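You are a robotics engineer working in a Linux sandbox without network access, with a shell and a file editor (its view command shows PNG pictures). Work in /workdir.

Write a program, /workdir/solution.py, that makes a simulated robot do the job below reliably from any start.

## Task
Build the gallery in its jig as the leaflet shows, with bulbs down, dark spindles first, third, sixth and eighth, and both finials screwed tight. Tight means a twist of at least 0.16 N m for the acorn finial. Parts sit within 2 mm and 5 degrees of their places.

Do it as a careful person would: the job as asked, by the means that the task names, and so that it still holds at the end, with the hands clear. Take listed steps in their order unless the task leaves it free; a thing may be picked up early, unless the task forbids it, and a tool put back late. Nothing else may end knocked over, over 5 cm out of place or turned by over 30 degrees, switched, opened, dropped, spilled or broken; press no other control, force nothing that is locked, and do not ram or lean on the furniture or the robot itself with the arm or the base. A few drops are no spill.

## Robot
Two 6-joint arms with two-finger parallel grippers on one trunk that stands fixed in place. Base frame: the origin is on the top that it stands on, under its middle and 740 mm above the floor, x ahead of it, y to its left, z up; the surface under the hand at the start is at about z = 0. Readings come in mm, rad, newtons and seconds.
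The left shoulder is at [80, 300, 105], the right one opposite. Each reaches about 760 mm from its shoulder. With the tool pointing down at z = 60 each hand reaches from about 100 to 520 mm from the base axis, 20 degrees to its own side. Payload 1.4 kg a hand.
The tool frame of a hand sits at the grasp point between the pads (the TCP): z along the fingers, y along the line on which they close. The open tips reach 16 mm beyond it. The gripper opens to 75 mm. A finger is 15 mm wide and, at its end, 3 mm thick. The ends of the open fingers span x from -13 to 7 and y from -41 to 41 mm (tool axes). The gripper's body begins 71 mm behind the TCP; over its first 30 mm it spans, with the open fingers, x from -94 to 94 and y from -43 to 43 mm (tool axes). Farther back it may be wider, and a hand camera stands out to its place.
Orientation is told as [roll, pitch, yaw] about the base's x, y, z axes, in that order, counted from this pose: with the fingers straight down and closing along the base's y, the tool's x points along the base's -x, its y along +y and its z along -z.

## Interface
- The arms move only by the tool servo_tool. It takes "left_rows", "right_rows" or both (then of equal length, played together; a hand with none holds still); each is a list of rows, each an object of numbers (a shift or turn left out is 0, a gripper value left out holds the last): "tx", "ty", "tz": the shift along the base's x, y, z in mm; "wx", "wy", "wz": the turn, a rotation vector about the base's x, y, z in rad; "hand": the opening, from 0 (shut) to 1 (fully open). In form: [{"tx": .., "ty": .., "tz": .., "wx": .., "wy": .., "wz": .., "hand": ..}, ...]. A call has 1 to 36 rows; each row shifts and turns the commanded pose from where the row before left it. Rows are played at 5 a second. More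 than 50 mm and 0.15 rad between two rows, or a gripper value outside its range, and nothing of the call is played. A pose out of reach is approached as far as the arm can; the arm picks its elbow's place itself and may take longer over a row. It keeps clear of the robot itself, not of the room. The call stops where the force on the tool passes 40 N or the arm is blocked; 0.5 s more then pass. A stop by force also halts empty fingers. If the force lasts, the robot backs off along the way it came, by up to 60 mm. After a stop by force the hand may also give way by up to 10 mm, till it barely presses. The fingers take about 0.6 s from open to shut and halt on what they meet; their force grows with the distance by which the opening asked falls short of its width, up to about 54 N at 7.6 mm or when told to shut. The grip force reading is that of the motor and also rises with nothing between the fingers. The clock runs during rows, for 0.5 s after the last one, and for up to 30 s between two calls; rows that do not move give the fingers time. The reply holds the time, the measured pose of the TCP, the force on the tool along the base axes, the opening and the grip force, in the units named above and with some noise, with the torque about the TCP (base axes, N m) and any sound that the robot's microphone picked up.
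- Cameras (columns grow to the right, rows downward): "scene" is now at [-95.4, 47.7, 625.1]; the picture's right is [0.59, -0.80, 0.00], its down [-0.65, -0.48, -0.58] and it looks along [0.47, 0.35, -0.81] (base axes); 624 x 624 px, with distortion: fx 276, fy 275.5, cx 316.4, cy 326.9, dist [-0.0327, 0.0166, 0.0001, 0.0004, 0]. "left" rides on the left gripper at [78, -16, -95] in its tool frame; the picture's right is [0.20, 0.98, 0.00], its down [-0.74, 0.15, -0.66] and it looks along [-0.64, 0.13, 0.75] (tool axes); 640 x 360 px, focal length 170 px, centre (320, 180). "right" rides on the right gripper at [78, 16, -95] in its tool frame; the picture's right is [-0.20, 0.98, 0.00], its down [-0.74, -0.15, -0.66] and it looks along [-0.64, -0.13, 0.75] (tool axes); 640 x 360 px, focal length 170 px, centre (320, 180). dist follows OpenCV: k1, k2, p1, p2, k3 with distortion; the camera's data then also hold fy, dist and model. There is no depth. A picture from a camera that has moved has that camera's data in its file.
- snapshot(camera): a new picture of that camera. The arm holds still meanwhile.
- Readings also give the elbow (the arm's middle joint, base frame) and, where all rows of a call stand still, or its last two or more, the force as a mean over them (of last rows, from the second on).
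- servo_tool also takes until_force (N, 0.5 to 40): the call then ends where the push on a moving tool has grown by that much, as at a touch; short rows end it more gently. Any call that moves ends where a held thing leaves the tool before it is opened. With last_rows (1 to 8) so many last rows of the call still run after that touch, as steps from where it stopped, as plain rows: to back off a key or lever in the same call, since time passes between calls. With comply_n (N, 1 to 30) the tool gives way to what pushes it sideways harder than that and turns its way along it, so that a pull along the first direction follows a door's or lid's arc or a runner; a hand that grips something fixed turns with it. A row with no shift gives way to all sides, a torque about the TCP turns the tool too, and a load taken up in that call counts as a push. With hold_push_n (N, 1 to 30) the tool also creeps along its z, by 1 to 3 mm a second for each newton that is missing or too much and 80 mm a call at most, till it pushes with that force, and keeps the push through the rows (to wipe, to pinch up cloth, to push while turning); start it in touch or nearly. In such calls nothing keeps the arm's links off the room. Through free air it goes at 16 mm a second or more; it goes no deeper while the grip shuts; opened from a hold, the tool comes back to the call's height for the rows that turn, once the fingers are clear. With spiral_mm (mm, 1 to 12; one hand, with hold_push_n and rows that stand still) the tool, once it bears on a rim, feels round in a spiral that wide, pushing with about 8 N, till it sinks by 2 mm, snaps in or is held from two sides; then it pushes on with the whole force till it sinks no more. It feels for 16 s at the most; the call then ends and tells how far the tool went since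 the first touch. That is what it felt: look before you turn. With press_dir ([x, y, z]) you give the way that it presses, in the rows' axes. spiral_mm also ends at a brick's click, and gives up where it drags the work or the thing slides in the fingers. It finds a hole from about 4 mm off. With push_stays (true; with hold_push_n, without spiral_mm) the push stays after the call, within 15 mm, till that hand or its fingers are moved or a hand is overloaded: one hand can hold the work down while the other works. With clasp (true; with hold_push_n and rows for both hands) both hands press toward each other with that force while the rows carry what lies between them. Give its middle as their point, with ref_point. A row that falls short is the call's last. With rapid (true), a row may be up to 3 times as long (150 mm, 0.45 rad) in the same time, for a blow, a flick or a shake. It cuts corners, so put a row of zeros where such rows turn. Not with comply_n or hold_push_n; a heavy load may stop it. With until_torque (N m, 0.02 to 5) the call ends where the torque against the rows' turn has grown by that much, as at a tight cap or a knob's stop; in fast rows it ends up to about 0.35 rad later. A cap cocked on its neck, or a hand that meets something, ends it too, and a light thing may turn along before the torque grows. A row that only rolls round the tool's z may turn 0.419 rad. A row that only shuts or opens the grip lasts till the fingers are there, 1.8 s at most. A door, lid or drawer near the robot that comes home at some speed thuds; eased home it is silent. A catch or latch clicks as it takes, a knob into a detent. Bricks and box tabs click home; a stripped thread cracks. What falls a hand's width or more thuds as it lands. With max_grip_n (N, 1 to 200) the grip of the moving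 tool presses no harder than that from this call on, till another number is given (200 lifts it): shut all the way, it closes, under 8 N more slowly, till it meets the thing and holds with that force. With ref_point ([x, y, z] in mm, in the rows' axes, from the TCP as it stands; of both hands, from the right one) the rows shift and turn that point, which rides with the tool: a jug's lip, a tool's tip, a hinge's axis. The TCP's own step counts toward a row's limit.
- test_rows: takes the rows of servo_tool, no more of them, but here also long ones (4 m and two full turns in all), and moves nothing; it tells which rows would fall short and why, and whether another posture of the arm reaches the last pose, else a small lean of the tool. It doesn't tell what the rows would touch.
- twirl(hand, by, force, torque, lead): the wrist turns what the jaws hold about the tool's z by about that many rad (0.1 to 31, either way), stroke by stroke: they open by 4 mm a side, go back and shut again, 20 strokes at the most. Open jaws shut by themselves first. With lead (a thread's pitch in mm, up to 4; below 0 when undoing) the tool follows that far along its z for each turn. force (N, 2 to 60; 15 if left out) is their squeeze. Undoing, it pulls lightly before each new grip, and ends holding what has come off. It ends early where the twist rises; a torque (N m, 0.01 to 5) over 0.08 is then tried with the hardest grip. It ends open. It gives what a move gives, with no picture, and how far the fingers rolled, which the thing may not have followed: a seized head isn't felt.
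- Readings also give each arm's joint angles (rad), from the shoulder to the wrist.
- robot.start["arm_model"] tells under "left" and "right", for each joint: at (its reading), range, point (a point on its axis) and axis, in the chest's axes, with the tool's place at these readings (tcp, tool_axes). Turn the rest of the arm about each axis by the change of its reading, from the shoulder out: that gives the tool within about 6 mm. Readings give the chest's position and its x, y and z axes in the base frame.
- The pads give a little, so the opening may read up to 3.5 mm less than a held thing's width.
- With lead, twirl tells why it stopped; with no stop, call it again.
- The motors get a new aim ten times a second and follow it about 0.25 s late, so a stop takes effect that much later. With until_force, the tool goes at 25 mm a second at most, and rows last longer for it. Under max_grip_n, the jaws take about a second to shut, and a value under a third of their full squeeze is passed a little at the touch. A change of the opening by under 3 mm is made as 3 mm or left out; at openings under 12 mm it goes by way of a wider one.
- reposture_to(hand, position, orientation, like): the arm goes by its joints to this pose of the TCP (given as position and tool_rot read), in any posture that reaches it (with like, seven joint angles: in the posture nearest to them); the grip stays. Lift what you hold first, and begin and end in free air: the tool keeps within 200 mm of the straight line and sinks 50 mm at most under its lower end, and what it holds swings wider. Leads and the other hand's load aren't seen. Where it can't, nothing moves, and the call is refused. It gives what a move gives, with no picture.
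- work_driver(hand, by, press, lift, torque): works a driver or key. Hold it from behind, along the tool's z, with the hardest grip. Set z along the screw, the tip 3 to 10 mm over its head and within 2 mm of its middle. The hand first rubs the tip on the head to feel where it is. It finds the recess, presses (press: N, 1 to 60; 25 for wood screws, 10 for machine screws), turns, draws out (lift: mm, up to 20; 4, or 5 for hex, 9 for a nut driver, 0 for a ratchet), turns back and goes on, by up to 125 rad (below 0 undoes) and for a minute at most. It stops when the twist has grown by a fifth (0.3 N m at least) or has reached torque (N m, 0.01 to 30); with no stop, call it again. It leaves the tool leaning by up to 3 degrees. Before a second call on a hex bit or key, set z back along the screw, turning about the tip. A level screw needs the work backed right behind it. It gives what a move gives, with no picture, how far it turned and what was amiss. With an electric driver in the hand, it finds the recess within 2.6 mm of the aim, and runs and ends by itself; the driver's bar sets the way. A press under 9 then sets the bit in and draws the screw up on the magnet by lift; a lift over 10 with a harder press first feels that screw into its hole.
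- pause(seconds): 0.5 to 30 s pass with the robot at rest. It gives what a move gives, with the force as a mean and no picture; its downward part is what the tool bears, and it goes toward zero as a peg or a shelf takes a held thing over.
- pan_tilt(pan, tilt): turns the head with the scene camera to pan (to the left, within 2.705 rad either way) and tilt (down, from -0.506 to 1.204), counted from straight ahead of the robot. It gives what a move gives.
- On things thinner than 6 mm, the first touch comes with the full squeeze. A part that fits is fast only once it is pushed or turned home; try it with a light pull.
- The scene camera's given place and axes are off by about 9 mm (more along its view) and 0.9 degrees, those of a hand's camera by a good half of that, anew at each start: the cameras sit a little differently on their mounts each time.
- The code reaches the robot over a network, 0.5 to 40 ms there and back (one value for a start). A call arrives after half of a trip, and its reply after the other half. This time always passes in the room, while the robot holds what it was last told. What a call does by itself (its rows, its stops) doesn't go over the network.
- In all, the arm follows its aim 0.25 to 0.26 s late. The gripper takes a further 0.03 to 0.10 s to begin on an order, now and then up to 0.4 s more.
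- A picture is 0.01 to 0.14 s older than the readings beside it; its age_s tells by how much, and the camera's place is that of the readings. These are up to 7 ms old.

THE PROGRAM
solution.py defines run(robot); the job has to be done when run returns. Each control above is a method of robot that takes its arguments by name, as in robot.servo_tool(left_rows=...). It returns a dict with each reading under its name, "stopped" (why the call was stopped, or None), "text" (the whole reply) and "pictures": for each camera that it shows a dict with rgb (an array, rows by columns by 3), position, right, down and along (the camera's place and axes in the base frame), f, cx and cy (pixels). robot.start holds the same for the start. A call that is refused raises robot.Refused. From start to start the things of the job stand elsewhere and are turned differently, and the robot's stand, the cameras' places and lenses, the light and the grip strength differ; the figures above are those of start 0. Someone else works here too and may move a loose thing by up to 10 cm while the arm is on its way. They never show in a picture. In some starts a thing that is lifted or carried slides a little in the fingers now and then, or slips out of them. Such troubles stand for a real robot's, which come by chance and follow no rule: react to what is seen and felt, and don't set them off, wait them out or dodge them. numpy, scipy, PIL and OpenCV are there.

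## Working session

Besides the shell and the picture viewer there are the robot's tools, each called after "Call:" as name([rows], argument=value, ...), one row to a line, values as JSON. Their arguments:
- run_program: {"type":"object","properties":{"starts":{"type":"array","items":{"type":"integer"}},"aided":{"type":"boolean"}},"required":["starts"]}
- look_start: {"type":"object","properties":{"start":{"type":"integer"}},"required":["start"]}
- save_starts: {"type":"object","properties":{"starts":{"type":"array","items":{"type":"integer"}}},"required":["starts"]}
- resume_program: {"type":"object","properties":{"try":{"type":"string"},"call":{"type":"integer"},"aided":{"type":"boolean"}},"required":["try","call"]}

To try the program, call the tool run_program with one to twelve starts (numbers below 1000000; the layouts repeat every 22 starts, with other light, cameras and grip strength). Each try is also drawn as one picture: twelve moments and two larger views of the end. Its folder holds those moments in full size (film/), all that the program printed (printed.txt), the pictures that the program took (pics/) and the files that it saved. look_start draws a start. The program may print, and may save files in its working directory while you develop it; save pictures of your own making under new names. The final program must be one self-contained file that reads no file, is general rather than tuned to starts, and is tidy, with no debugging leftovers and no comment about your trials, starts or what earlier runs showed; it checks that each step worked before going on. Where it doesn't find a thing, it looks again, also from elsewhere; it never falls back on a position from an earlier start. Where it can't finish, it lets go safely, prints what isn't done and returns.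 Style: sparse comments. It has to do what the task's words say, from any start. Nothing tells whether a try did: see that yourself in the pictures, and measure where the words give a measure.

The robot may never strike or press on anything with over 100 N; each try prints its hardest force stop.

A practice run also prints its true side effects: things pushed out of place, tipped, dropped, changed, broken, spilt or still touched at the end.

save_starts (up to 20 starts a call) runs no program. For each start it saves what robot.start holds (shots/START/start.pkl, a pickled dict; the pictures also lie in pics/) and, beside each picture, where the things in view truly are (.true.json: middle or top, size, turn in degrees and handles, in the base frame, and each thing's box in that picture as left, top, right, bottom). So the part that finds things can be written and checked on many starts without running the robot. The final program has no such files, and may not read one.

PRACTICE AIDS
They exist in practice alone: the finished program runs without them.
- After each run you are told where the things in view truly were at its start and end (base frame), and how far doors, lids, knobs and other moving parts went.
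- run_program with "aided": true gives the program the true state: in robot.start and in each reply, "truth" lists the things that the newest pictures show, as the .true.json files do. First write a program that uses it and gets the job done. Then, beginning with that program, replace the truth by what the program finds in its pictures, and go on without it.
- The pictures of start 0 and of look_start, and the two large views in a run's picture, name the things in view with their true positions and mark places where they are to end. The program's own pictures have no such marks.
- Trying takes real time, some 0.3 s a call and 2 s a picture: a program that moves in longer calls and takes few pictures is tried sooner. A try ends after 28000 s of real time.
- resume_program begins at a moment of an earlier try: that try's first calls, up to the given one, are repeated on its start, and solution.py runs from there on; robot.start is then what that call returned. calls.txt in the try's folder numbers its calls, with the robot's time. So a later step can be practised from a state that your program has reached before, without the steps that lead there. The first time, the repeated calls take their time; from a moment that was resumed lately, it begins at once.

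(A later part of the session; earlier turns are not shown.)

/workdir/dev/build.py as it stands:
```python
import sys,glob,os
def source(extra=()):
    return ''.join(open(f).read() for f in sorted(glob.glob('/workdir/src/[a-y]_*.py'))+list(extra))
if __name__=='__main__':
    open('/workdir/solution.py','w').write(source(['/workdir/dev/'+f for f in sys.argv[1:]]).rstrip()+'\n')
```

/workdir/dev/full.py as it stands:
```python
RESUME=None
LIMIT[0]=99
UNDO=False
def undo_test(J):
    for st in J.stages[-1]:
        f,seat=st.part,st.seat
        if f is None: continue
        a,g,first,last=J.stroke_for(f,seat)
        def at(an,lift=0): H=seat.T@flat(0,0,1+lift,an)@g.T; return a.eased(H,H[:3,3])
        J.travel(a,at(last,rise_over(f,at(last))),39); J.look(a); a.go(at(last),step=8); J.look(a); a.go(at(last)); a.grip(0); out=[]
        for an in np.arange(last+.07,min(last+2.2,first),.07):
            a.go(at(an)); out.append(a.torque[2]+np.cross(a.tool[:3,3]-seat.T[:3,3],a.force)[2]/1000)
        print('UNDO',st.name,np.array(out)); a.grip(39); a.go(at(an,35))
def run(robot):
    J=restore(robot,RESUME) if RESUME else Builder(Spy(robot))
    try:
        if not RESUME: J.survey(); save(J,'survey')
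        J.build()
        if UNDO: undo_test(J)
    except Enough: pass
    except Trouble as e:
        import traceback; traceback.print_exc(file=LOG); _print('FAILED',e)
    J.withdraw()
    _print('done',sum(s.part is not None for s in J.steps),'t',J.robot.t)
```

```bash
cd /workdir; cat src/i_hands.py
```

```text
# ---------------------------------------------------------------- taking and fitting

HOVER, FLEX = 14, 0.8


class Seat:
    """A place on a thing or on the table. What is put there first meets it by entry higher up, at the touch points."""

    def __init__(self, on, local, entry=0.0, touch=(0,)):
        self.on, self.local, self.entry, self.touch = on, local, entry, np.outer(touch, X)

    @property
    def T(self):
        return self.local if self.on is None else self.on.T @ self.local

    def over(self, arm, S, height, aside=0.0):
        """The tool's pose that has the held thing, turned by S, so high over this seat."""
        T = shifted(self.T @ S, Z * height + aside)
        return arm.eased(T @ inv(arm.held.T), T[:3, 3])

    def misfit(self, thing):
        """How far a thing is beside and above this seat, and by how much it leans."""
        here = inv(self.T) @ thing.place
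        points = carry(here, self.touch * np.sign(here[0, 0])) - self.touch
        return norm(points[:, :2]).max(), points[:, 2].max(), lean(here)

    def holds(self, thing):
        known = thing.T is not None and (self.on is None or self.on.T is not None)
        return known and thing.arm is None and (np.abs(self.misfit(thing)) < (3.5, 2.5, 0.08)).all()


def rise_over(thing, H):
    """How far the fingers have to rise from the grasp H to clear the thing."""
    near = carry(thing.place, thing.shape.cloud)
    near = near[norm((near - H[:3, 3])[:, :2]) < 50]
    return (near[:, 2].max() - carry(H, FINGER_TIP)[:, 2].min() + 8) / approach(H)[2]


def to_take(arm, room, thing, grip):
    """The cost of taking a thing with this grip, and the symmetry that goes with it. None where it can't be done."""
    poses = thing.T @ SYMMETRIES[thing.kind] @ grip.T
    rise = max(rise_over(thing, poses[poses[:, 2, 2].argmin()]), thing.sunk + HOVER)
    found = stance_for(arm, room, poses, grip.width + WIDE, (0, min(rise / 2, 15), rise))
    return found and (found[0], SYMMETRIES[thing.kind][found[1]])


def to_fit(arm, room, kind, seat, grasp, width):
    """The same for putting a thing into a seat."""
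    top = seat.entry + HOVER
    found = stance_for(arm, room, seat.T @ TURNS[kind] @ grasp, width + AJAR, (0, 15, top / 2, top), seat.T[:3, 3] + Z * seat.entry)
    return found and (found[0], TURNS[kind][found[1]])


def cheapest(options, count=1):
    return dict(sorted(options.items(), key=lambda item: item[1][0])[:count])


class Hands(Scout):
    """Takes things and puts them into their seats."""

    def takes(self, thing, ways, stand_in=None):
        """Those of the ways (arm, grip) in which a thing can be taken, with the cost added."""
        rooms = {arm: self.room(arm, thing, more=[stand_in or thing]) for arm in self.arms}
        found = {(arm, grip): to_take(arm, rooms[arm], stand_in or thing, grip) for arm, grip in ways}
        return {way: (ways[way][0] + take[0], take[1]) for way, take in found.items() if take}

    def fits(self, thing, seat, ways):
        rooms = {arm: self.room(arm, thing) for arm in self.arms}
        found = {(arm, grip): to_fit(arm, rooms[arm], thing.kind, seat, grip.T, grip.width) for arm, grip in ways}
        return {way: (ways[way][0] + fit[0], ways[way][1]) for way, fit in found.items() if fit}

    def stops(self, thing):
        """Free places where a thing can be put down for a while."""
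        known, kind = self.known(thing), thing.kind
        room, spots = self.room(self.active, thing), []
        ring = np.array([turn(Z * a)[:, 0] for a in np.arange(12) * np.pi / 6])
        for arm, bearing, radius in product(self.arms, np.arange(-1.2, 1.7, 0.15), (260, 310, 360, 410)):
            spot = base_of(arm.side) + turn(Z * bearing * arm.side)[:, 0] * radius
            patch = spot + np.vstack([ring * 25, ring * 50])
            heights = level(known, patch)
            if np.ptp(heights) == 0 and heights[0] < JIG_TOP and on_table(spot + ring * 90).all():
                spot[2] = heights[0]
                free = min(room.clearance(spot + ring * r + Z * r * 0.6, 0, r * 0.55) / r for r in (12, 30, 60, 100, 150))
                spots.append((abs(radius - 330) / 400 + norm(spot - thing.middle) / 1500 - 4 * free, spot))
        chosen = []
        for _, spot in sorted(spots, key=lambda s: s[0]):
            if len(chosen) < 5 and all(norm(spot - other) > 90 for other in chosen):
                chosen.append(spot)
        rests = [(rest, 12 if lean(rest) > 0.8 else 1) for rest in RESTS[kind][kind == 'spindle':2]] if kind in SMALL else [(pose(), 12)]
        seats = [Seat(None, flat(*spot, 2 * np.pi * k / count) @ rest) for spot in chosen for rest, count in rests for k in range(count)]
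        if kind == 'spindle':
            seats += [seat for stand in known if stand.kind == 'stand' for seat in rack(stand)]
        return [seat for seat in seats if room.clearance(carry(shifted(seat.T, Z * (seat.entry + 6)), thing.shape.cloud)) > 4]

    def plan(self, thing, seat, tried):
        """Arm, grip, symmetry and where to go: to the seat, or else to a stop where the thing can be taken anew."""
        def price(arm, grip):
            shunned = sum(2 * np.exp(-3 * abs(grip.tilt - g.tilt)) for a, g in tried[1:] if a is arm)
            return grip.cost + 1.5 * (arm is not self.active) + shunned

        ways = {way: (price(*way), None) for way in product(self.arms, GRIPS[thing.kind])}
        for limit in (1.5, np.inf):
            takes = self.takes(thing, {way: known for way, known in ways.items() if known[0] < limit})
            options = [(cost, *way, S, seat) for way, (cost, S) in self.fits(thing, seat, takes).items()]
            if any(option[0] < 4 for option in options):
                break
        if takes and not any(option[0] < 10 for option in options):
            takes, onward = cheapest(takes, 10), cheapest(self.fits(thing, seat, ways), 24)
            for stop in self.stops(thing):
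                for way, (cost, S) in cheapest(self.fits(thing, stop, takes)).items():
                    stand_in = Thing(thing.kind)
                    stand_in.T = stop.T
                    rest = min([again for again, _ in self.takes(thing, onward, stand_in).values()], default=50)
                    options.append((0.5 * cost + rest + 3, *way, S, stop))
        if not options:
            raise Trouble(f'there is no grasp for the {thing.kind}')
        return min(options, key=lambda option: option[0])[1:]

    def confirm(self, arm, thing):
        """Looks whether a thing is still where it is believed to be."""
        base = thing.base
        if base is thing and thing.kind not in LEVELS:
            self.world.loosen(thing, doubt(1.5, 0, 0, 0.005))
        self.look(arm)
        if base.kind in LEVELS and not self.shown(base):
            self.trace(base)
            raise Trouble(f'the {base.kind} had been moved')
        if thing.kind in GRIPS and arm.held is None and thing.match < GONE:
            here, width = arm.tool, arm.width
            if not self.verify(arm, thing):
                raise Trouble(f'the {thing.kind} is not where it was')
            self.travel(arm, here, width)

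    def verify(self, arm, thing):
        """Looks at a thing from up to three sides. One that is not there counts as lost."""
        sights = []
        for aside in (0, -0.9, 0.9):
            if self.peek(arm, thing.middle, [aside], 110 if thing.kind in SMALL else 190):
                sights.append((thing.match, thing.share))
                if thing.match > 0.7:
                    return True
        if rating(sights) < GONE and sum(share for _, share in sights) > 0.2:
            thing.lose()
        return thing.T is not None

    def take(self, arm, thing, grip, S):
        def over(height):
            H = thing.T @ S @ grip.T
            H = shifted(H, approach(H) * height)
            return arm.eased(H, H[:3, 3])

        rise = rise_over(thing, over(0))
        headroom = carry(thing.T, thing.shape.cloud)[:, 2].max() + 25 - over(rise)[2, 3]
        if headroom > 30:
            self.travel(arm, arm.true(raised(arm.aim(over(rise)), arm.side, headroom))[0], grip.width + WIDE)
            self.confirm(arm, thing)
        self.travel(arm, over(rise), grip.width + WIDE)
        self.confirm(arm, thing)
        if norm(gap(arm.tool, over(rise))[:3]) > 2.5:
            arm.go(over(rise))
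        arm.steer(over(4), step=10)
        self.confirm(arm, thing)
        arm.settle(over(0))
        ideal, before, lift = inv(grip.T), arm.tool, max(thing.sunk + HOVER, 20)
        arm.grip(0)
        if not grip.feels(arm.width):
            arm.grip(grip.width + WIDE)
            arm.go(over(rise))
            self.verify(arm, thing)
            raise Trouble(f'the fingers have missed the {thing.kind}')
        T = nudged(ideal, gap(ideal, inv(before) @ thing.T @ S) * [1, 0, 1, 0, 1, 0])
        self.world.put(thing, T, np.diag(np.array([0.7, 0.4, 0.6, 0.01, 0.012, 0.01]) ** 2), arm=arm)
        arm.held, arm.hold, thing.sunk = thing, grip, 0
        H = shifted(arm.tool, Z * lift)
        arm.go(arm.eased(H, H[:3, 3]), step=8)

    def slacken(self, thing, slide, pivot):
        """Allows for a held thing having slid downward and pivoted between the pads."""
        M, down = lever(thing.T[:3, 3] - Z * 9), thing.arm.tool[2, :3] * [1, 0, 1]
        cov = np.diag(np.array([0.1 + slide / 6, 0.03, 0.1 + slide / 6, 0.002, 0.003 + pivot, 0.002]) ** 2)
        cov[:3, :3] += np.outer(down, down) * slide ** 2
        self.world.loosen(thing, M @ cov @ M.T)

    def regard(self, arm):
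        """Looks at the thing in the hand. Returns whether it has shifted there."""
        world, thing, view = self.world, arm.held, arm.snapshot()
        before, trials = world.remember(), []
        for slide, pivot, handicap in ((0, 0, 0), (4, 0, 0.13), (0, 0.15, 0.16), (8, 0.3, 0.2)):
            if not trials or max(trial[0] for trial in trials) < 0.75:
                world.recall(before)
                self.slacken(thing, slide, pivot)
                self.study(view)
                trials.append((thing.match - handicap, handicap > 0, world.remember()))
        _, shifted_in_hand, memory = max(trials, key=lambda trial: trial[0])
        world.recall(memory)
        return shifted_in_hand

    def fit(self, arm, seat):
        """Brings the held thing to a seat, feels it in, presses it home and lets go."""
        thing, grip, bias = arm.held, arm.hold, 0.0

        def over(height, aside=0.0):
            return seat.over(arm, S, height + bias, aside)

        def height():
            return carry(thing.place, thing.shape.middle)[2] - carry(seat.T, thing.shape.middle)[2] - bias

        def press(to, aside):
            """Goes down to a height; where it lags, it pushes harder and makes up for the wrist's give."""
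            T, push = over(to, aside), arm.allowance
            for _ in range(3):
                arm.go(nudged(T, push), step=2.5)
                if height() < max(to + 1.4, 1) or arm.force[2] > 7:
                    break
                push = push + gap(arm.tool, T) * [1, 1, 0, 1, 1, 1] - [0, 0, 2.5, 0, 0, 0]
            return height() - to

        for _ in range(3):
            found = to_fit(arm, self.room(arm), thing.kind, seat, inv(thing.T), grip.width)
            if not found:
                raise Trouble(f'the {thing.kind} is held badly')
            S = found[1]
            self.travel(arm, over(seat.entry + HOVER))
            if not self.regard(arm):
                break
        if seat.on is not None and not self.shown(seat.on.base):
            self.confirm(arm, seat.on)
        if 0 < seat.entry < 5:
            # So shallow an entry can only be told from a touch on the rim beside it.
            aside = unit(arm.tool[:3, 1] * [1, 1, 0]) * 6.5
            arm.steer(over(seat.entry + 4.5, aside), step=5)
            bias = np.clip(press(seat.entry - 4, aside) - 4 + FLEX, -2, 4)
            arm.go(over(seat.entry + 8, aside), step=5)
        aside = np.zeros(3)
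        for attempt in range(12 if seat.entry else 0):
            aside = spiral(attempt - 1) * 0.55
            arm.steer(over(seat.entry + 4.5, aside), step=5)
            self.regard(arm)
            for above in (3, 2, 1.8, 1.7, 1.6, 1.5):
                arm.steer(over(seat.entry + above, aside))
                beside = carry(thing.place, seat.touch) - carry(seat.T @ S, seat.touch) - aside
                if above < 3 and norm(beside[:, :2]).max() < 0.6:
                    break
            if press(seat.entry - 4, aside) < 1.4:
                break
            self.slacken(thing, max(abs(height() + FLEX - seat.entry) - 1, 0), 0.02 * (thing.kind != 'finial'))
            arm.go(over(seat.entry + 8, aside), step=5)
        else:
            if seat.entry:
                arm.go(over(seat.entry + HOVER), step=5)
                raise Trouble(f'the {thing.kind} does not go in')
            arm.steer(over(3), step=5)
        snags, home = 0, -3.5 if seat.entry else -1.5
        while snags < 2 + seat.entry / 8:
            goal = max(height() - 6, home)
            short = press(goal, aside)
            if (goal == home or snags) and height() < 1 + min(snags, 3):
                break
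            if short > 2.5:
                snags += 1
                press(height() + 2, aside)
                self.slacken(thing, 0, 0.03)
                self.regard(arm)
                aside = spiral(snags - 1) * 0.5
        left = height()
        press(max(left + 1.5, -0.5), aside)
        self.let_go(arm, seat, S, left)

    def let_go(self, arm, seat, S, left):
        thing, H = arm.held, arm.tool
        H, arm.held = shifted(H, approach(H) * rise_over(thing, H)), None
        tilt, yaw = (0.02, 1e-4) if thing.kind in SMALL else (0.004, 0.004)
        cov = doubt(0.5, 1.5 + max(left, 0) / 2, tilt, yaw) if seat.entry else resting(thing.shape, seat.T, 2)
        self.world.put(thing, seat.T @ S, cov, on=seat.on)
        thing.sunk = seat.entry
        arm.grip(arm.hold.width + AJAR)
        arm.go(arm.eased(H, H[:3, 3]), step=10)
        self.look(arm)
        if not seat.entry:
            thing.lose()
        elif not (thing.match > SEEN and seat.holds(thing)):
            self.verify(arm, thing)

    def set_down(self, arm):
        """Puts the held thing down at the best stop to which there is a way."""
        thing, room = arm.held, self.room(arm)
        fits = {stop: to_fit(arm, room, thing.kind, stop, inv(thing.T), arm.hold.width) for stop in self.stops(thing)}
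        for stop, (_, S) in cheapest({stop: (fit[0] + 3 * lean(stop.T), fit[1]) for stop, fit in fits.items() if fit}, 12).items():
            if self.try_travel(arm, stop.over(arm, S, stop.entry + HOVER)):
                return self.fit(arm, stop)
        raise Trouble(f'there is no place to put the {thing.kind} down')

    def install(self, thing, seat):
        """Brings a thing into its seat, in as many goes as it takes."""
        setbacks, tried = [], []
        for _ in range(20):
            if seat.holds(thing):
                return
            try:
                if thing.T is None:
                    self.locate(thing)
                elif thing.arm is None:
                    arm, grip, S, target = self.plan(thing, seat, tried)
                    tried.append((arm, grip))
                    self.use(arm)
                    self.take(arm, thing, grip, S)
                    self.fit(arm, target)
                elif len(setbacks) % 2:
                    self.fit(thing.arm, seat)
                else:
                    self.set_down(thing.arm)
            except Trouble as trouble:
                setbacks.append(str(trouble))
                if setbacks.count(str(trouble)) > 5:
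                    raise
                print(f'Trying again: {trouble}.')
        raise Trouble(f'the {thing.kind} does not get into its place')


def spiral(k):
    return turn(Z * k * 2.4)[:, 0] * np.sqrt(k + 1) * (k > 0)


def rack(stand):
    return [Seat(stand, flat(x, y, RACK_TOP - TENON), TENON) for x, y in RACK_HOLES]
```

```bash
cd /workdir; cat src/j_builder.py src/z_run.py; cat dev/exp_base.py dev/brief.py
```

```text
# ---------------------------------------------------------------- the job

DARK_PLACES = (0, 2, 5, 7)
THREAD, PITCH, TIGHT = 6.4, 1.0, 0.28
NOTCH, SKIM = 0.15, 2.5


class Step:
    """A seat and the parts that may go there. part is the one that sits there."""

    def __init__(self, name, parts, seat):
        self.name, self.parts, self.seat, self.part = name, parts, seat, None


class Builder(Hands):
    """Builds the gallery in the leaflet's order."""

    def __init__(self, robot):
        super().__init__(robot)
        self.jig, self.foot, self.top = (self.new(kind) for kind in ('jig', 'foot rail', 'top rail'))
        self.posts, self.finials = ([self.new(kind) for _ in RODS] for kind in ('post', 'finial'))
        self.dark, self.pale, foot, rim = [], [], self.foot, FOOT_HIGH + POST_HIGH
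        self.stages = [
            [Step('foot rail', [foot], Seat(self.jig, flat(0, 0, JIG_TOP), 9, RODS))],
            [Step(f'spindle {k + 1}', self.dark if k in DARK_PLACES else self.pale, Seat(foot, flat(x, 0, FOOT_HIGH - TENON), TENON))
             for k, x in enumerate(HOLES)],
            [Step(f'end post {k + 1}', self.posts, Seat(foot, flat(x, 0, FOOT_HIGH), ROD_HIGH - FOOT_HIGH)) for k, x in enumerate(RODS)],
            [Step('top rail', [self.top], Seat(foot, flat(0, 0, rim), ROD_HIGH - rim, RODS))],
            [Step(f'finial {k + 1}', self.finials, Seat(self.top, flat(x, 0, TOP_HIGH), ROD_HIGH - rim - TOP_HIGH))
             for k, x in enumerate(RODS)]]
        self.steps = sum(self.stages, [])

    def survey(self):
        world, (left, right) = self.world, self.arms
        for arm in self.arms:
            arm.follow([raised(arm.q, arm.side, 40)])
        right.follow([joints(stance(right.side, *PARK['right']), right.side)])
        views, left.ready, stand = self.sweep(left), True, self.new('stand')
        self.find_from_above([self.jig, stand])
        sights = [world.review(view, self.known() + [None]) for view in views]
        for thing in (self.jig, stand):
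            if rating(seen[thing] for seen in sights if thing in seen) < SEEN and not self.find(left, thing, views):
                self.locate(thing)
        spindles = [self.new('spindle') for _ in RACK_HOLES]
        for spindle, seat in zip(spindles, rack(stand)):
            world.put(spindle, seat.T, doubt(0.7, 0.3, 0.02, 1e-4), on=stand)
            spindle.sunk = seat.entry
        for view in views:
            world.review(view, spindles)
        sorted_out = self.sort_by_shade(spindles, views)
        self.find(left, self.new('leaflet'), views)
        for thing in (self.foot, self.top, self.new('board'), *self.posts, *self.finials):
            if not self.find(left, thing, views) and thing.kind != 'board':
                self.locate(thing)
        if not sorted_out and not self.sort_by_shade(spindles, self.peek(self.active, stand.middle, (-0.8, 0, 0.8), 170)):
            raise Trouble('dark and pale spindles cannot be told apart')

    def sort_by_shade(self, spindles, views):
        """Returns whether the views tell the dark spindles from the pale ones."""
        light = np.array([tone(views, carry(spindle.T, Z * 55))[0] for spindle in spindles])
        order, count = np.argsort(light), len(DARK_PLACES)
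        self.dark[:], self.pale[:] = [spindles[k] for k in order[:count]], [spindles[k] for k in order[count:]]
        return light.min() > 0 and light[order[count]] > 1.2 * light[order[count - 1]]

    def stroke_for(self, finial, seat):
        """Arm, grip, and the first and last azimuth of the longest clockwise stroke that can be made on a finial."""
        best = (0,)
        for arm, grip in product(self.arms, GRIPS['finial'][:len(STEEP)]):
            room, first, before = self.room(arm, finial), None, None
            for angle in np.arange(3 * np.pi, -np.pi, -NOTCH):
                H = seat.T @ flat(0, 0, SKIM, angle) @ grip.T
                q, up = arm.aim(H), arm.aim(shifted(H, Z * 10))
                if (min(leeway(q), leeway(up)) < 0.07 or q[2] < 0.7 or room.hand_clearance(H, arm.side, grip.width + WIDE) < 1
                        or arm_room(room, q, arm.side) < 1):
                    first = None
                    continue
                first, before = angle if first is None or np.abs(q - before).max() > 0.5 else first, q
                merit = (first - angle - 0.3) / (1 + grip.cost + (arm is not self.active))
                if merit > best[0]:
                    best = merit, arm, grip, first, angle
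        if len(best) == 1:
            raise Trouble('the finial is out of reach for screwing')
        return best[1:]

    def screw(self, finial, seat):
        """Turns a finial down stroke by stroke, until the twist has grown by TIGHT over that of the free thread."""
        arm, grip, first, last = self.stroke_for(finial, seat)
        self.use(arm)

        def at(angle, lift=0.0, back=0.0):
            H = seat.T @ flat(0, 0, SKIM + lift, angle) @ grip.T @ pose(Z * -back / np.cos(grip.tilt))
            return arm.eased(H, H[:3, 3])

        def swing_to(start, end, lift):
            angles = np.linspace(start, end, int(abs(end - start) / 0.142) + 2)[1:]
            if not arm.play([chain(arm.aim(at(angle, lift)), arm.side)[0] for angle in angles]):
                raise Trouble('the arm was stopped while screwing')
            return end

        rise, ajar = rise_over(finial, at(first)), grip.width + WIDE - 2
        self.travel(arm, at(first, back=rise), ajar)
        self.confirm(arm, finial)
        arm.go(at(first, 3), step=8)
        self.look(arm)
        angle, height, free, excess, tight = first, np.clip(seat.misfit(finial)[1], 0, THREAD), [], [0.0], False
        try:
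            while height > -3 * PITCH and not tight:
                arm.settle(at(first))
                arm.grip(0)
                if not grip.feels(arm.width):
                    raise Trouble('the fingers have missed the finial')
                twists, lift, excess = [], -0.5, [min(excess[-1], TIGHT / 2)]
                while angle > last + 0.03 and not tight:
                    step = min(1.4 if height > 2 else np.interp(excess[-1], (0.06, 0.08, 0.25), (0.28, 0.12, 0.07)), angle - last)
                    angle, drop = swing_to(angle, angle - step, lift), step / 2 / np.pi * PITCH
                    finial.T = shifted(finial.T, -Z * np.clip(seat.misfit(finial)[1], 0, drop))
                    height, lift = height - drop, np.clip(lift + 0.08 * (arm.force[2] - 2), -1.5, 2)
                    twist = arm.torque[2] + np.cross(arm.tool[:3, 3] - seat.T[:3, 3], arm.force)[2] / 1000
                    usual = [m for a, m in free if abs(a - angle) < 0.3] or [m for _, m in free] or [0.1]
                    twists.append((angle, twist))
                    excess.append(twist - np.median(usual))
                    tight = np.mean(excess[-2:]) > TIGHT
                free += twists if height > 1 or excess[-1] < 0.07 else []
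                if not tight:
                    arm.grip(ajar)
                    angle = swing_to(angle, first, 3)
                    if not self.glance(arm, self.jig):
                        raise Trouble('the gallery has shifted')
        finally:
            arm.grip(ajar)
            arm.go(at(angle, back=rise), step=10)
            self.world.loosen(self.jig, doubt(1, 0, 0, 0.005))
            self.world.loosen(finial, doubt(0.2, 1 if tight else 4, 0.005, 0))
        self.look(arm)
        return tight and (height < 1.5 or self.verify(arm, finial) and seat.holds(finial))

    def fasten(self, finial, seat):
        perch = Seat(seat.on, seat.local @ pose(Z * THREAD), seat.entry - THREAD)
        for _ in range(5):
            self.world.loosen(seat.on, doubt(0.7, 0.2, 0.002, 0.004))
            if finial.on is not seat.on:
                self.install(finial, perch)
            try:
                if self.screw(finial, seat):
                    return
            except Trouble as trouble:
                print(f'Trying again: {trouble}.')
        raise Trouble('a finial does not get tight')

    def complete(self, stage):
        """Takes the steps of a stage that are still open, from the jig's far end to its near end."""
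        along = self.jig.T[:3, 0] * np.sign(self.jig.T[:3, 0] @ (self.jig.middle - base_of(1)))
        for step in sorted(stage, key=lambda step: -step.seat.T[:3, 3] @ along):
            if step.part is None:
                spare = [part for part in step.parts if all(part is not other.part for other in stage)]
                part = min(spare, key=lambda t: np.inf if t.T is None else norm(t.middle - base_of(self.active.side)))
                (self.fasten if part.kind == 'finial' else self.install)(part, step.seat)
                step.part = part

    def inspect(self):
        """Looks the gallery over, and opens again the steps whose part is not in its seat on the foot rail."""
        arm, sighted = self.active, set()
        for x, aside in ((-70, -0.7), (0, 0), (70, 0.7)):
            self.peek(arm, carry(self.foot.T, (x, 0, 50)), [aside], 150)
            sighted |= {thing for thing in self.known() if thing.match > SEEN}
        for step in self.steps[1:]:
            part = step.part
            if part and not (part in sighted and step.seat.holds(part) or self.verify(arm, part) and step.seat.holds(part)):
                step.part = None

    def build(self):
        """What the top rail will close in is inspected before that goes on."""
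        for stages in (self.stages[:3], self.stages):
            for stage in stages:
                self.complete(stage)
            self.inspect()

    def withdraw(self):
        """Puts down what is still held, and takes the hand away."""
        arm = self.active
        for _ in range(2):
            if arm.held is not None:
                with suppress(Trouble):
                    self.set_down(arm)
        with suppress(Trouble):
            if arm.held is not None:
                arm.go(shifted(arm.tool, -Z * arm.tool[2, 3]), step=10, until_force=6)
                arm.held = None
                arm.grip(arm.width + AJAR)
        with suppress(Trouble):
            if not self.try_travel(arm, stance(arm.side, *PARK[arm.name])):
                arm.follow([raised(joints(arm.sent, arm.side), arm.side, 60)])


def run(robot):
    builder = Builder(robot)
    try:
        builder.survey()
        builder.build()
    except Trouble as trouble:
        print(f'Giving up: {trouble}.')
    finally:
        builder.withdraw()
    undone = [step.name for step in builder.steps if step.part is None]
    print(f'Not done: {", ".join(undone)}.' if undone else 'The gallery is built.')
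LOG=open("log.txt","w",buffering=1); _print=print
def print(*a,file=None,**k): _print(*a,file=LOG,**k)
class Spy:
    def __init__(s,robot): s._r=robot; s.start=robot.start; s.Refused=robot.Refused; s.n=0; s.truth=robot.start.get('truth'); s.t=0
    def __getattr__(s,name):
        if name.startswith('_'): raise AttributeError(name)
        f=getattr(s._r,name)
        def call(**k):
            r=f(**k); s.n+=1; s.t=r.get('time',s.t)
            if 'truth' in r: s.truth=r['truth']
            if r.get('stopped'): print('  [%d] stopped:'%s.n,r['stopped'])
            for l in r['text'].split('\n'):
                if l and not l.startswith(('left_','right_','time','chest','head pan','left joints allow','right joints allow','stopped','picture','left picture','right picture')) and name!='snapshot': print('  [%d]'%s.n,l[:300])
            return r
        return call
class Pk(pickle.Pickler):
    def persistent_id(s,o):
        if isinstance(o,Spy): return ('spy',)
        if isinstance(o,View): return ('none',)
        if isinstance(o,Shape):
            for k,v in SHAPES.items():
                if v is o: return ('shape',k)
        if isinstance(o,type) and globals().get(o.__name__) is o and o.__module__==Spy.__module__: return ('cls',o.__name__)
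class Up(pickle.Unpickler):
    def persistent_load(s,p): return s.spy if p[0]=='spy' else None if p[0]=='none' else SHAPES[p[1]] if p[0]=='shape' else globals()[p[1]]
def save(job,name):
    with open(name.replace(' ','_')+'.pkl','wb') as f: Pk(f).dump((job.robot.n,job))
    print('CHECKPOINT',name,'call',job.robot.n,'t %.0f'%job.robot.t)
checkpoint=save
def restore(robot,path):
    u=Up(open(path,'rb')); u.spy=Spy(robot); u.spy.n,job=u.load()
    for a in job.arms:
        if robot is not None and a.name+'_position' in robot.start: a.read(robot.start)
    return job
DUMP=[True]; NL=[0,None]; _study=Scout.study; MR=np.array([1,1,1,1e3,1e3,1e3])
def dev_study(s,v):
    if NL[1] is not v and DUMP[0]:
        with open('st%03d.pk'%(NL[0]+1),'wb') as f: Pk(f).dump((s.robot.n,(s,cv2.imencode('.png',v.rgb)[1],v.f,v.centre,v.T,v.arm,v.state)))
    a=v.arm; C0=a.camera()[0]; h0=a.held and a.held.T; _study(s,v); again=NL[1] is v; NL[0]+=not again; NL[1]=v
    print('  %s %d [%d] t%.0f'%('also' if again else 'look',NL[0],s.robot.n,s.robot.t),(gap(C0,v.T)*MR).round(1),' '.join('%s%s%.0f'%('*'*(t is a.held),t.kind[:2],t.match*100) for t in s.world.things if t.share>.05),'' if a.held is None else (gap(h0,a.held.T)*MR).round(1))
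    if not again: cv2.imwrite('ov%03d.jpg'%NL[0],overlay(v,s.world)[...,::-1])
    return v
Scout.study=dev_study
_pick=Scout.pick_out
def dev_pick(s,t,views,wanted):
    t0=time.process_time(); r=_pick(s,t,views,wanted)
    print('PICK',t.kind,'none' if t.T is None else '%s axis %s lean %.0f rating %.2f'%(t.middle.round(),t.T[:3,2 if t.kind in SMALL else 0],np.degrees(lean(t.T)),rating(r.values())),' '.join('%.0f'%(100*m) for m,_ in r.values()),'%.1fs'%(time.process_time()-t0)); return r
Scout.pick_out=dev_pick
_plan=Hands.plan
def dev_plan(s,t,seat,v):
    t0=time.process_time(); a,g,S,to=r=_plan(s,t,seat,v); H=t.T@S@g.T
    print('PLAN',t.kind,t.middle.round(),'lean %.0f'%np.degrees(lean(t.T)),a.name,'tilt %.0f cost %.1f'%(np.degrees(g.tilt),g.cost),'z',H[:3,2],'yz %.2f'%H[2,1],'direct' if to is seat else 'STOP %s %s'%(to.T[:3,3].round(),to.T[:3,2]),'%.1fs'%(time.process_time()-t0)); return r
Hands.plan=dev_plan
_go=Arm.go
def dev_go(a,T,step=15,**k):
    r=_go(a,T,step,**k)
    if step==2.5: print('    press [%d] to z %.1f miss'%(a.robot.n,T[2,3]),(gap(T,a.tool)*MR).round(1),'F',a.force.round(),'w',a.width)
    return r
Arm.go=dev_go
_let=Hands.let_go
def dev_let(s,a,seat,S,left):
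    print('BIAS %.1f'%sys._getframe(1).f_locals['bias']) if sys._getframe(1).f_locals['bias'] else 0
    t=a.held; _let(s,a,seat,S,left); print('LETGO',t.kind,'left %.1f'%left,'lost' if t.T is None else np.round(seat.misfit(t),2),'match %.2f'%t.match)
Hands.let_go=dev_let
_sw=Builder.stroke_for
def dev_sw(s,f,seat):
    a,g,p,q=r=_sw(s,f,seat); print('STROKE',a.name,'tilt %.0f span %.2f'%(np.degrees(g.tilt),p-q)); return r
Builder.stroke_for=dev_sw
_play=Arm.play
def dev_play(a,poses,width=None,**k):
    r=_play(a,poses,width,**k); f=sys._getframe(2)
    if sys._getframe(1).f_code.co_name=='swing_to' and a.width<32:
        L=f.f_locals; tw=a.torque[2]+np.cross(a.tool[:3,3]-L['seat'].T[:3,3],a.force)[2]/1000
        print('   screw [%d] az %.2f twist %.3f prev excess %.3f z %.2f lift %.1f'%(a.robot.n,L['angle']-L['step'],tw,L['excess'][-1],L['height'],L['lift']),a.force,a.width,'tips %.1f'%(carry(inv(L['seat'].T)@a.tool,FINGER_TIP)[:,2].min()))
    return r
Arm.play=dev_play
LIMIT=[99]
class Enough(Exception): pass
def wrap_step(name):
    f=getattr(Builder,name)
    def g(s,t,seat):
        st=[x for x in s.steps if x.seat is seat]
        if st and sum(x.part is not None for x in s.steps)>=LIMIT[0]: raise Enough()
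        f(s,t,seat)
        if st: st[0].part=t; save(s,st[0].name)
    setattr(Builder,name,g)
wrap_step('install'); wrap_step('fasten')
_ins=Builder.inspect
def dev_ins(s):
    _ins(s); print('INSPECT',' | '.join('%s %s'%(x.name[0]+x.name[-1],'-' if x.part is None else '%.1f %.1f'%x.seat.misfit(x.part)[:2]) for x in s.steps))
Builder.inspect=dev_ins
_ver=Hands.verify
def dev_ver(s,a,t):
    r=_ver(s,a,t); print('VERIFY',t.kind,r,'%.2f'%t.match); return r
Hands.verify=dev_ver
def timed(f):
    def g(*a,**k):
        t=time.process_time(); r=f(*a,**k); t=time.process_time()-t
        if t>1.5: print('   slow',f.__name__,'%.1f'%t)
        return r
    return g
route=timed(route)
def get(job,kind): return [t for t in job.world.things if t.kind==kind]
def tell(job,word):
    for t in job.robot.truth or []:
        if word in t['name']: print('   truth',t['name'],t['centre'],t.get('yaw'),t.get('tilt'))
def say(a,tag): print('  ',tag,'tool',a.tool[:3,3],'lag',gap(a.sent,a.reading)[:3],'F',a.force,'M',a.torque,'w',a.width,a.reply[a.name+'_grasp_force'])
_try=Scout.try_travel
def dev_try(s,a,T,width=None):
    r=_try(s,a,T,width)
    if not r:
        print('   no way to',T[:3,3],T[:3,2],'q',a.aim(T))
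        with open('noway%d.pk'%s.robot.n,'wb') as f: Pk(f).dump((s.robot.n,(s,a,T,width)))
    return r
Scout.try_travel=dev_try
QLOG=open('q.txt','w',buffering=1)
_play3=_play
def _play(a,poses,width=None,**k):
    r=_play3(a,poses,width,**k)
    if r and 'left_joint angles' in a.reply: QLOG.write(' '.join('%.5f'%x for x in (a.robot.n,a.side,*joints(a.sent,a.side),*a.q,*a.force,*a.torque,*a.sense,*a.reply[a.name+'_joint angles']))+'\n')
    return r
import sys,re,glob
for d in sorted(sum([glob.glob('/workdir/runs/%s*'%a) for a in sys.argv[1:]],[])):
    print('==',d.split('/')[-1]); L=open(d+'/log.txt').read().split('\n'); n=0; out=[]; looks=0; prev=''
    for l in L:
        if l.startswith('    press'): n+=1
        elif l.startswith('  look'): looks+=1
        elif l.startswith('PLAN'):
            m=re.match(r'PLAN (\w+).*lean (\d+) (\w+) tilt (\S+).*(direct|STOP)',l); out.append('\n' if m[1][:2] in('fi',) else ''); out.append(' %s%s%s t%s%s'%(m[1][:2],'~' if int(m[2])>8 else '','R' if m[3]=='right' else '',m[4],' STOP' if m[5]=='STOP' else '')); n=looks=0
        elif l.startswith('LETGO'):
            m=re.match(r'LETGO .* left (\S+) (.*) match (\S+)',l); out.append(' p%d l%d%s m%s;'%(n,looks,' LEFT '+m[1] if float(m[1])>1.2 else '',m[3][2:]))
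        elif l.startswith('   screw'): prev=(prev+' '+l.split('twist ')[1][:4])[-20:]
        elif l.startswith('CHECKPOINT finial'): out.append(' tw'+prev)
        elif l.startswith('CHECKPOINT survey'): out.append(' survey '+l.split('survey')[1])
        elif l.startswith('BIAS'): out.append(' b'+l[5:])
        elif l.startswith('STROKE'): out.append(' '+l[7:])
        elif l.startswith('INSPECT'):
            v=re.findall(r'(-?\d+\.\d) (-?\d+\.\d)',l); out.append(' INSPECT n%d max %.1f %.1f'%(len(v),max(float(a) for a,b in v),max(abs(float(b)) for a,b in v)))
        elif l.startswith(('Trying','VERIFY','   no way','   slow','UNDO','Traceback','<run')) or re.match(r'  \[\d+\]',l): out.append('\n  ! '+l.strip()[:200]+'\n')
    print(re.sub('\n+','\n',''.join(out)))
```

```bash
cd /workdir; python dev/build.py devlib.py exp_base.py full.py; ls runs | tail -12; grep -E "PICK|CHECKPOINT survey" runs/036*106*/log.txt | cut -c1-200
```

```text
034_start65
035_start59
036_start100
036_start101
036_start102
036_start103
036_start104
036_start105
036_start106
036_start107
036_start108
036_start109
PICK leaflet [484. 332. 133.] axis [-0. -1.  0.] lean 0 rating 0.86 90 100 94 90 68 100 91 100 6.1s
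PICK foot rail [224. 550.  62.] axis [-1.  0. -0.] lean 0 rating 0.88 83 92 73 81 89 99 91 6.1s
PICK top rail [271. 747.  17.] axis [-0. -1. -0.] lean 0 rating 0.86 80 93 94 85 82 88 6.0s
PICK board [225. 645.   4.] axis [-1.  0. -0.] lean 0 rating 0.83 96 0 100 100 91 93 71 78 6.5s
PICK post [107. 659.  39.] axis [ 0.   -0.01  1.  ] lean 0 rating 0.83 74 80 96 91 8.2s
PICK post [109. 659.  39.] axis [-0.  0.  1.] lean 0 rating 0.86 70 80 96 92 95 94 84 5.3s
PICK post [597. 884.  12.] axis [-0.01  1.   -0.01] lean 91 rating 0.61 67 72 72 86 73 53 47 40 9.6s
PICK post [599. 897.  12.] axis [-0.01 -1.    0.02] lean 89 rating 0.54 71 61 72 61 69 59 40 40 38 41 54 8.8s
PICK post [ 595. -293.   12.] axis [-0.01 -1.   -0.  ] lean 90 rating 0.59 52 65 67 36 77 9.7s
PICK post [ 594. -261.   12.] axis [-0.14 -0.99  0.  ] lean 90 rating 0.56 65 68 67 50 63 48 50 40 7.9s
PICK post [ 393. -357.   16.] axis [0.99 0.1  0.04] lean 88 rating 0.58 61 62 41 69 64 67 10.2s
PICK post [ 385. -369.   12.] axis [-1.   -0.06 -0.01] lean 90 rating 0.52 76 61 69 47 65 59 46 42 41 9.5s
PICK post [ 418. -354.   20.] axis [-0.98 -0.18 -0.02] lean 91 rating 0.54 30 46 59 53 50 64 65 54 59 11.9s
PICK post [ 395. -371.   12.] axis [1.   0.05 0.  ] lean 90 rating 0.46 58 69 34 58 50 52 41 40 38 65 43 37 11.8s
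PICK post [594. 796.  12.] axis [-0.1   0.99  0.  ] lean 90 rating 0.58 66 67 66 51 67 38 6.9s
PICK post [591. 796.  12.] axis [-0.14  0.99  0.  ] lean 90 rating 0.52 66 63 68 54 69 50 32 37 38 7.9s
PICK post [ 596. -280.   12.] axis [ 0.04  1.   -0.01] lean 91 rating 0.61 58 66 72 26 73 7.3s
PICK post [ 594. -274.   12.] axis [ 0.07  1.   -0.02] lean 91 rating 0.56 57 66 68 36 74 49 50 47 6.3s
PICK post [ 390. -356.   18.] axis [ 0.97 -0.25 -0.03] lean 91 rating 0.49 50 77 67 38 68 0 7.4s
PICK post [ 413. -369.   12.] axis [ 1.   -0.01  0.01] lean 90 rating 0.52 61 48 61 45 59 54 61 53 41 8.8s
PICK post [419. 573.  12.] axis [ 1. -0.  0.] lean 90 rating 0.57 51 71 62 64 51 75 48 9.7s
PICK post [423. 602.  12.] axis [ 1.   -0.1  -0.01] lean 90 rating 0.66 51 46 48 88 77 83 78 79 57 58 9.1s
PICK finial [361. 713.  25.] axis [-0.01 -0.    1.  ] lean 1 rating 0.92 90 96 91 96 96 94 13.3s
PICK finial [361. 713.  25.] axis [-0.01 -0.    1.  ] lean 1 rating 0.93 93 97 91 96 96 96 95 93 91 11.8s
PICK finial [351. 771.  25.] axis [-0.01 -0.    1.  ] lean 0 rating 0.91 90 94 88 92 92 92 94 94 91 14.2s
PICK finial [351. 771.  25.] axis [-0.01 -0.    1.  ] lean 1 rating 0.92 91 95 89 90 95 91 97 93 94 91 96 91 12.7s
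CHECKPOINT survey call 120 t 384
PICK post [151. 702.  39.] axis [-0.   -0.01  1.  ] lean 0 rating 0.83 89 92 75 80 4.6s
PICK post [151. 702.  39.] axis [-0. -0.  1.] lean 0 rating 0.86 90 94 76 81 91 81 93 3.5s
```

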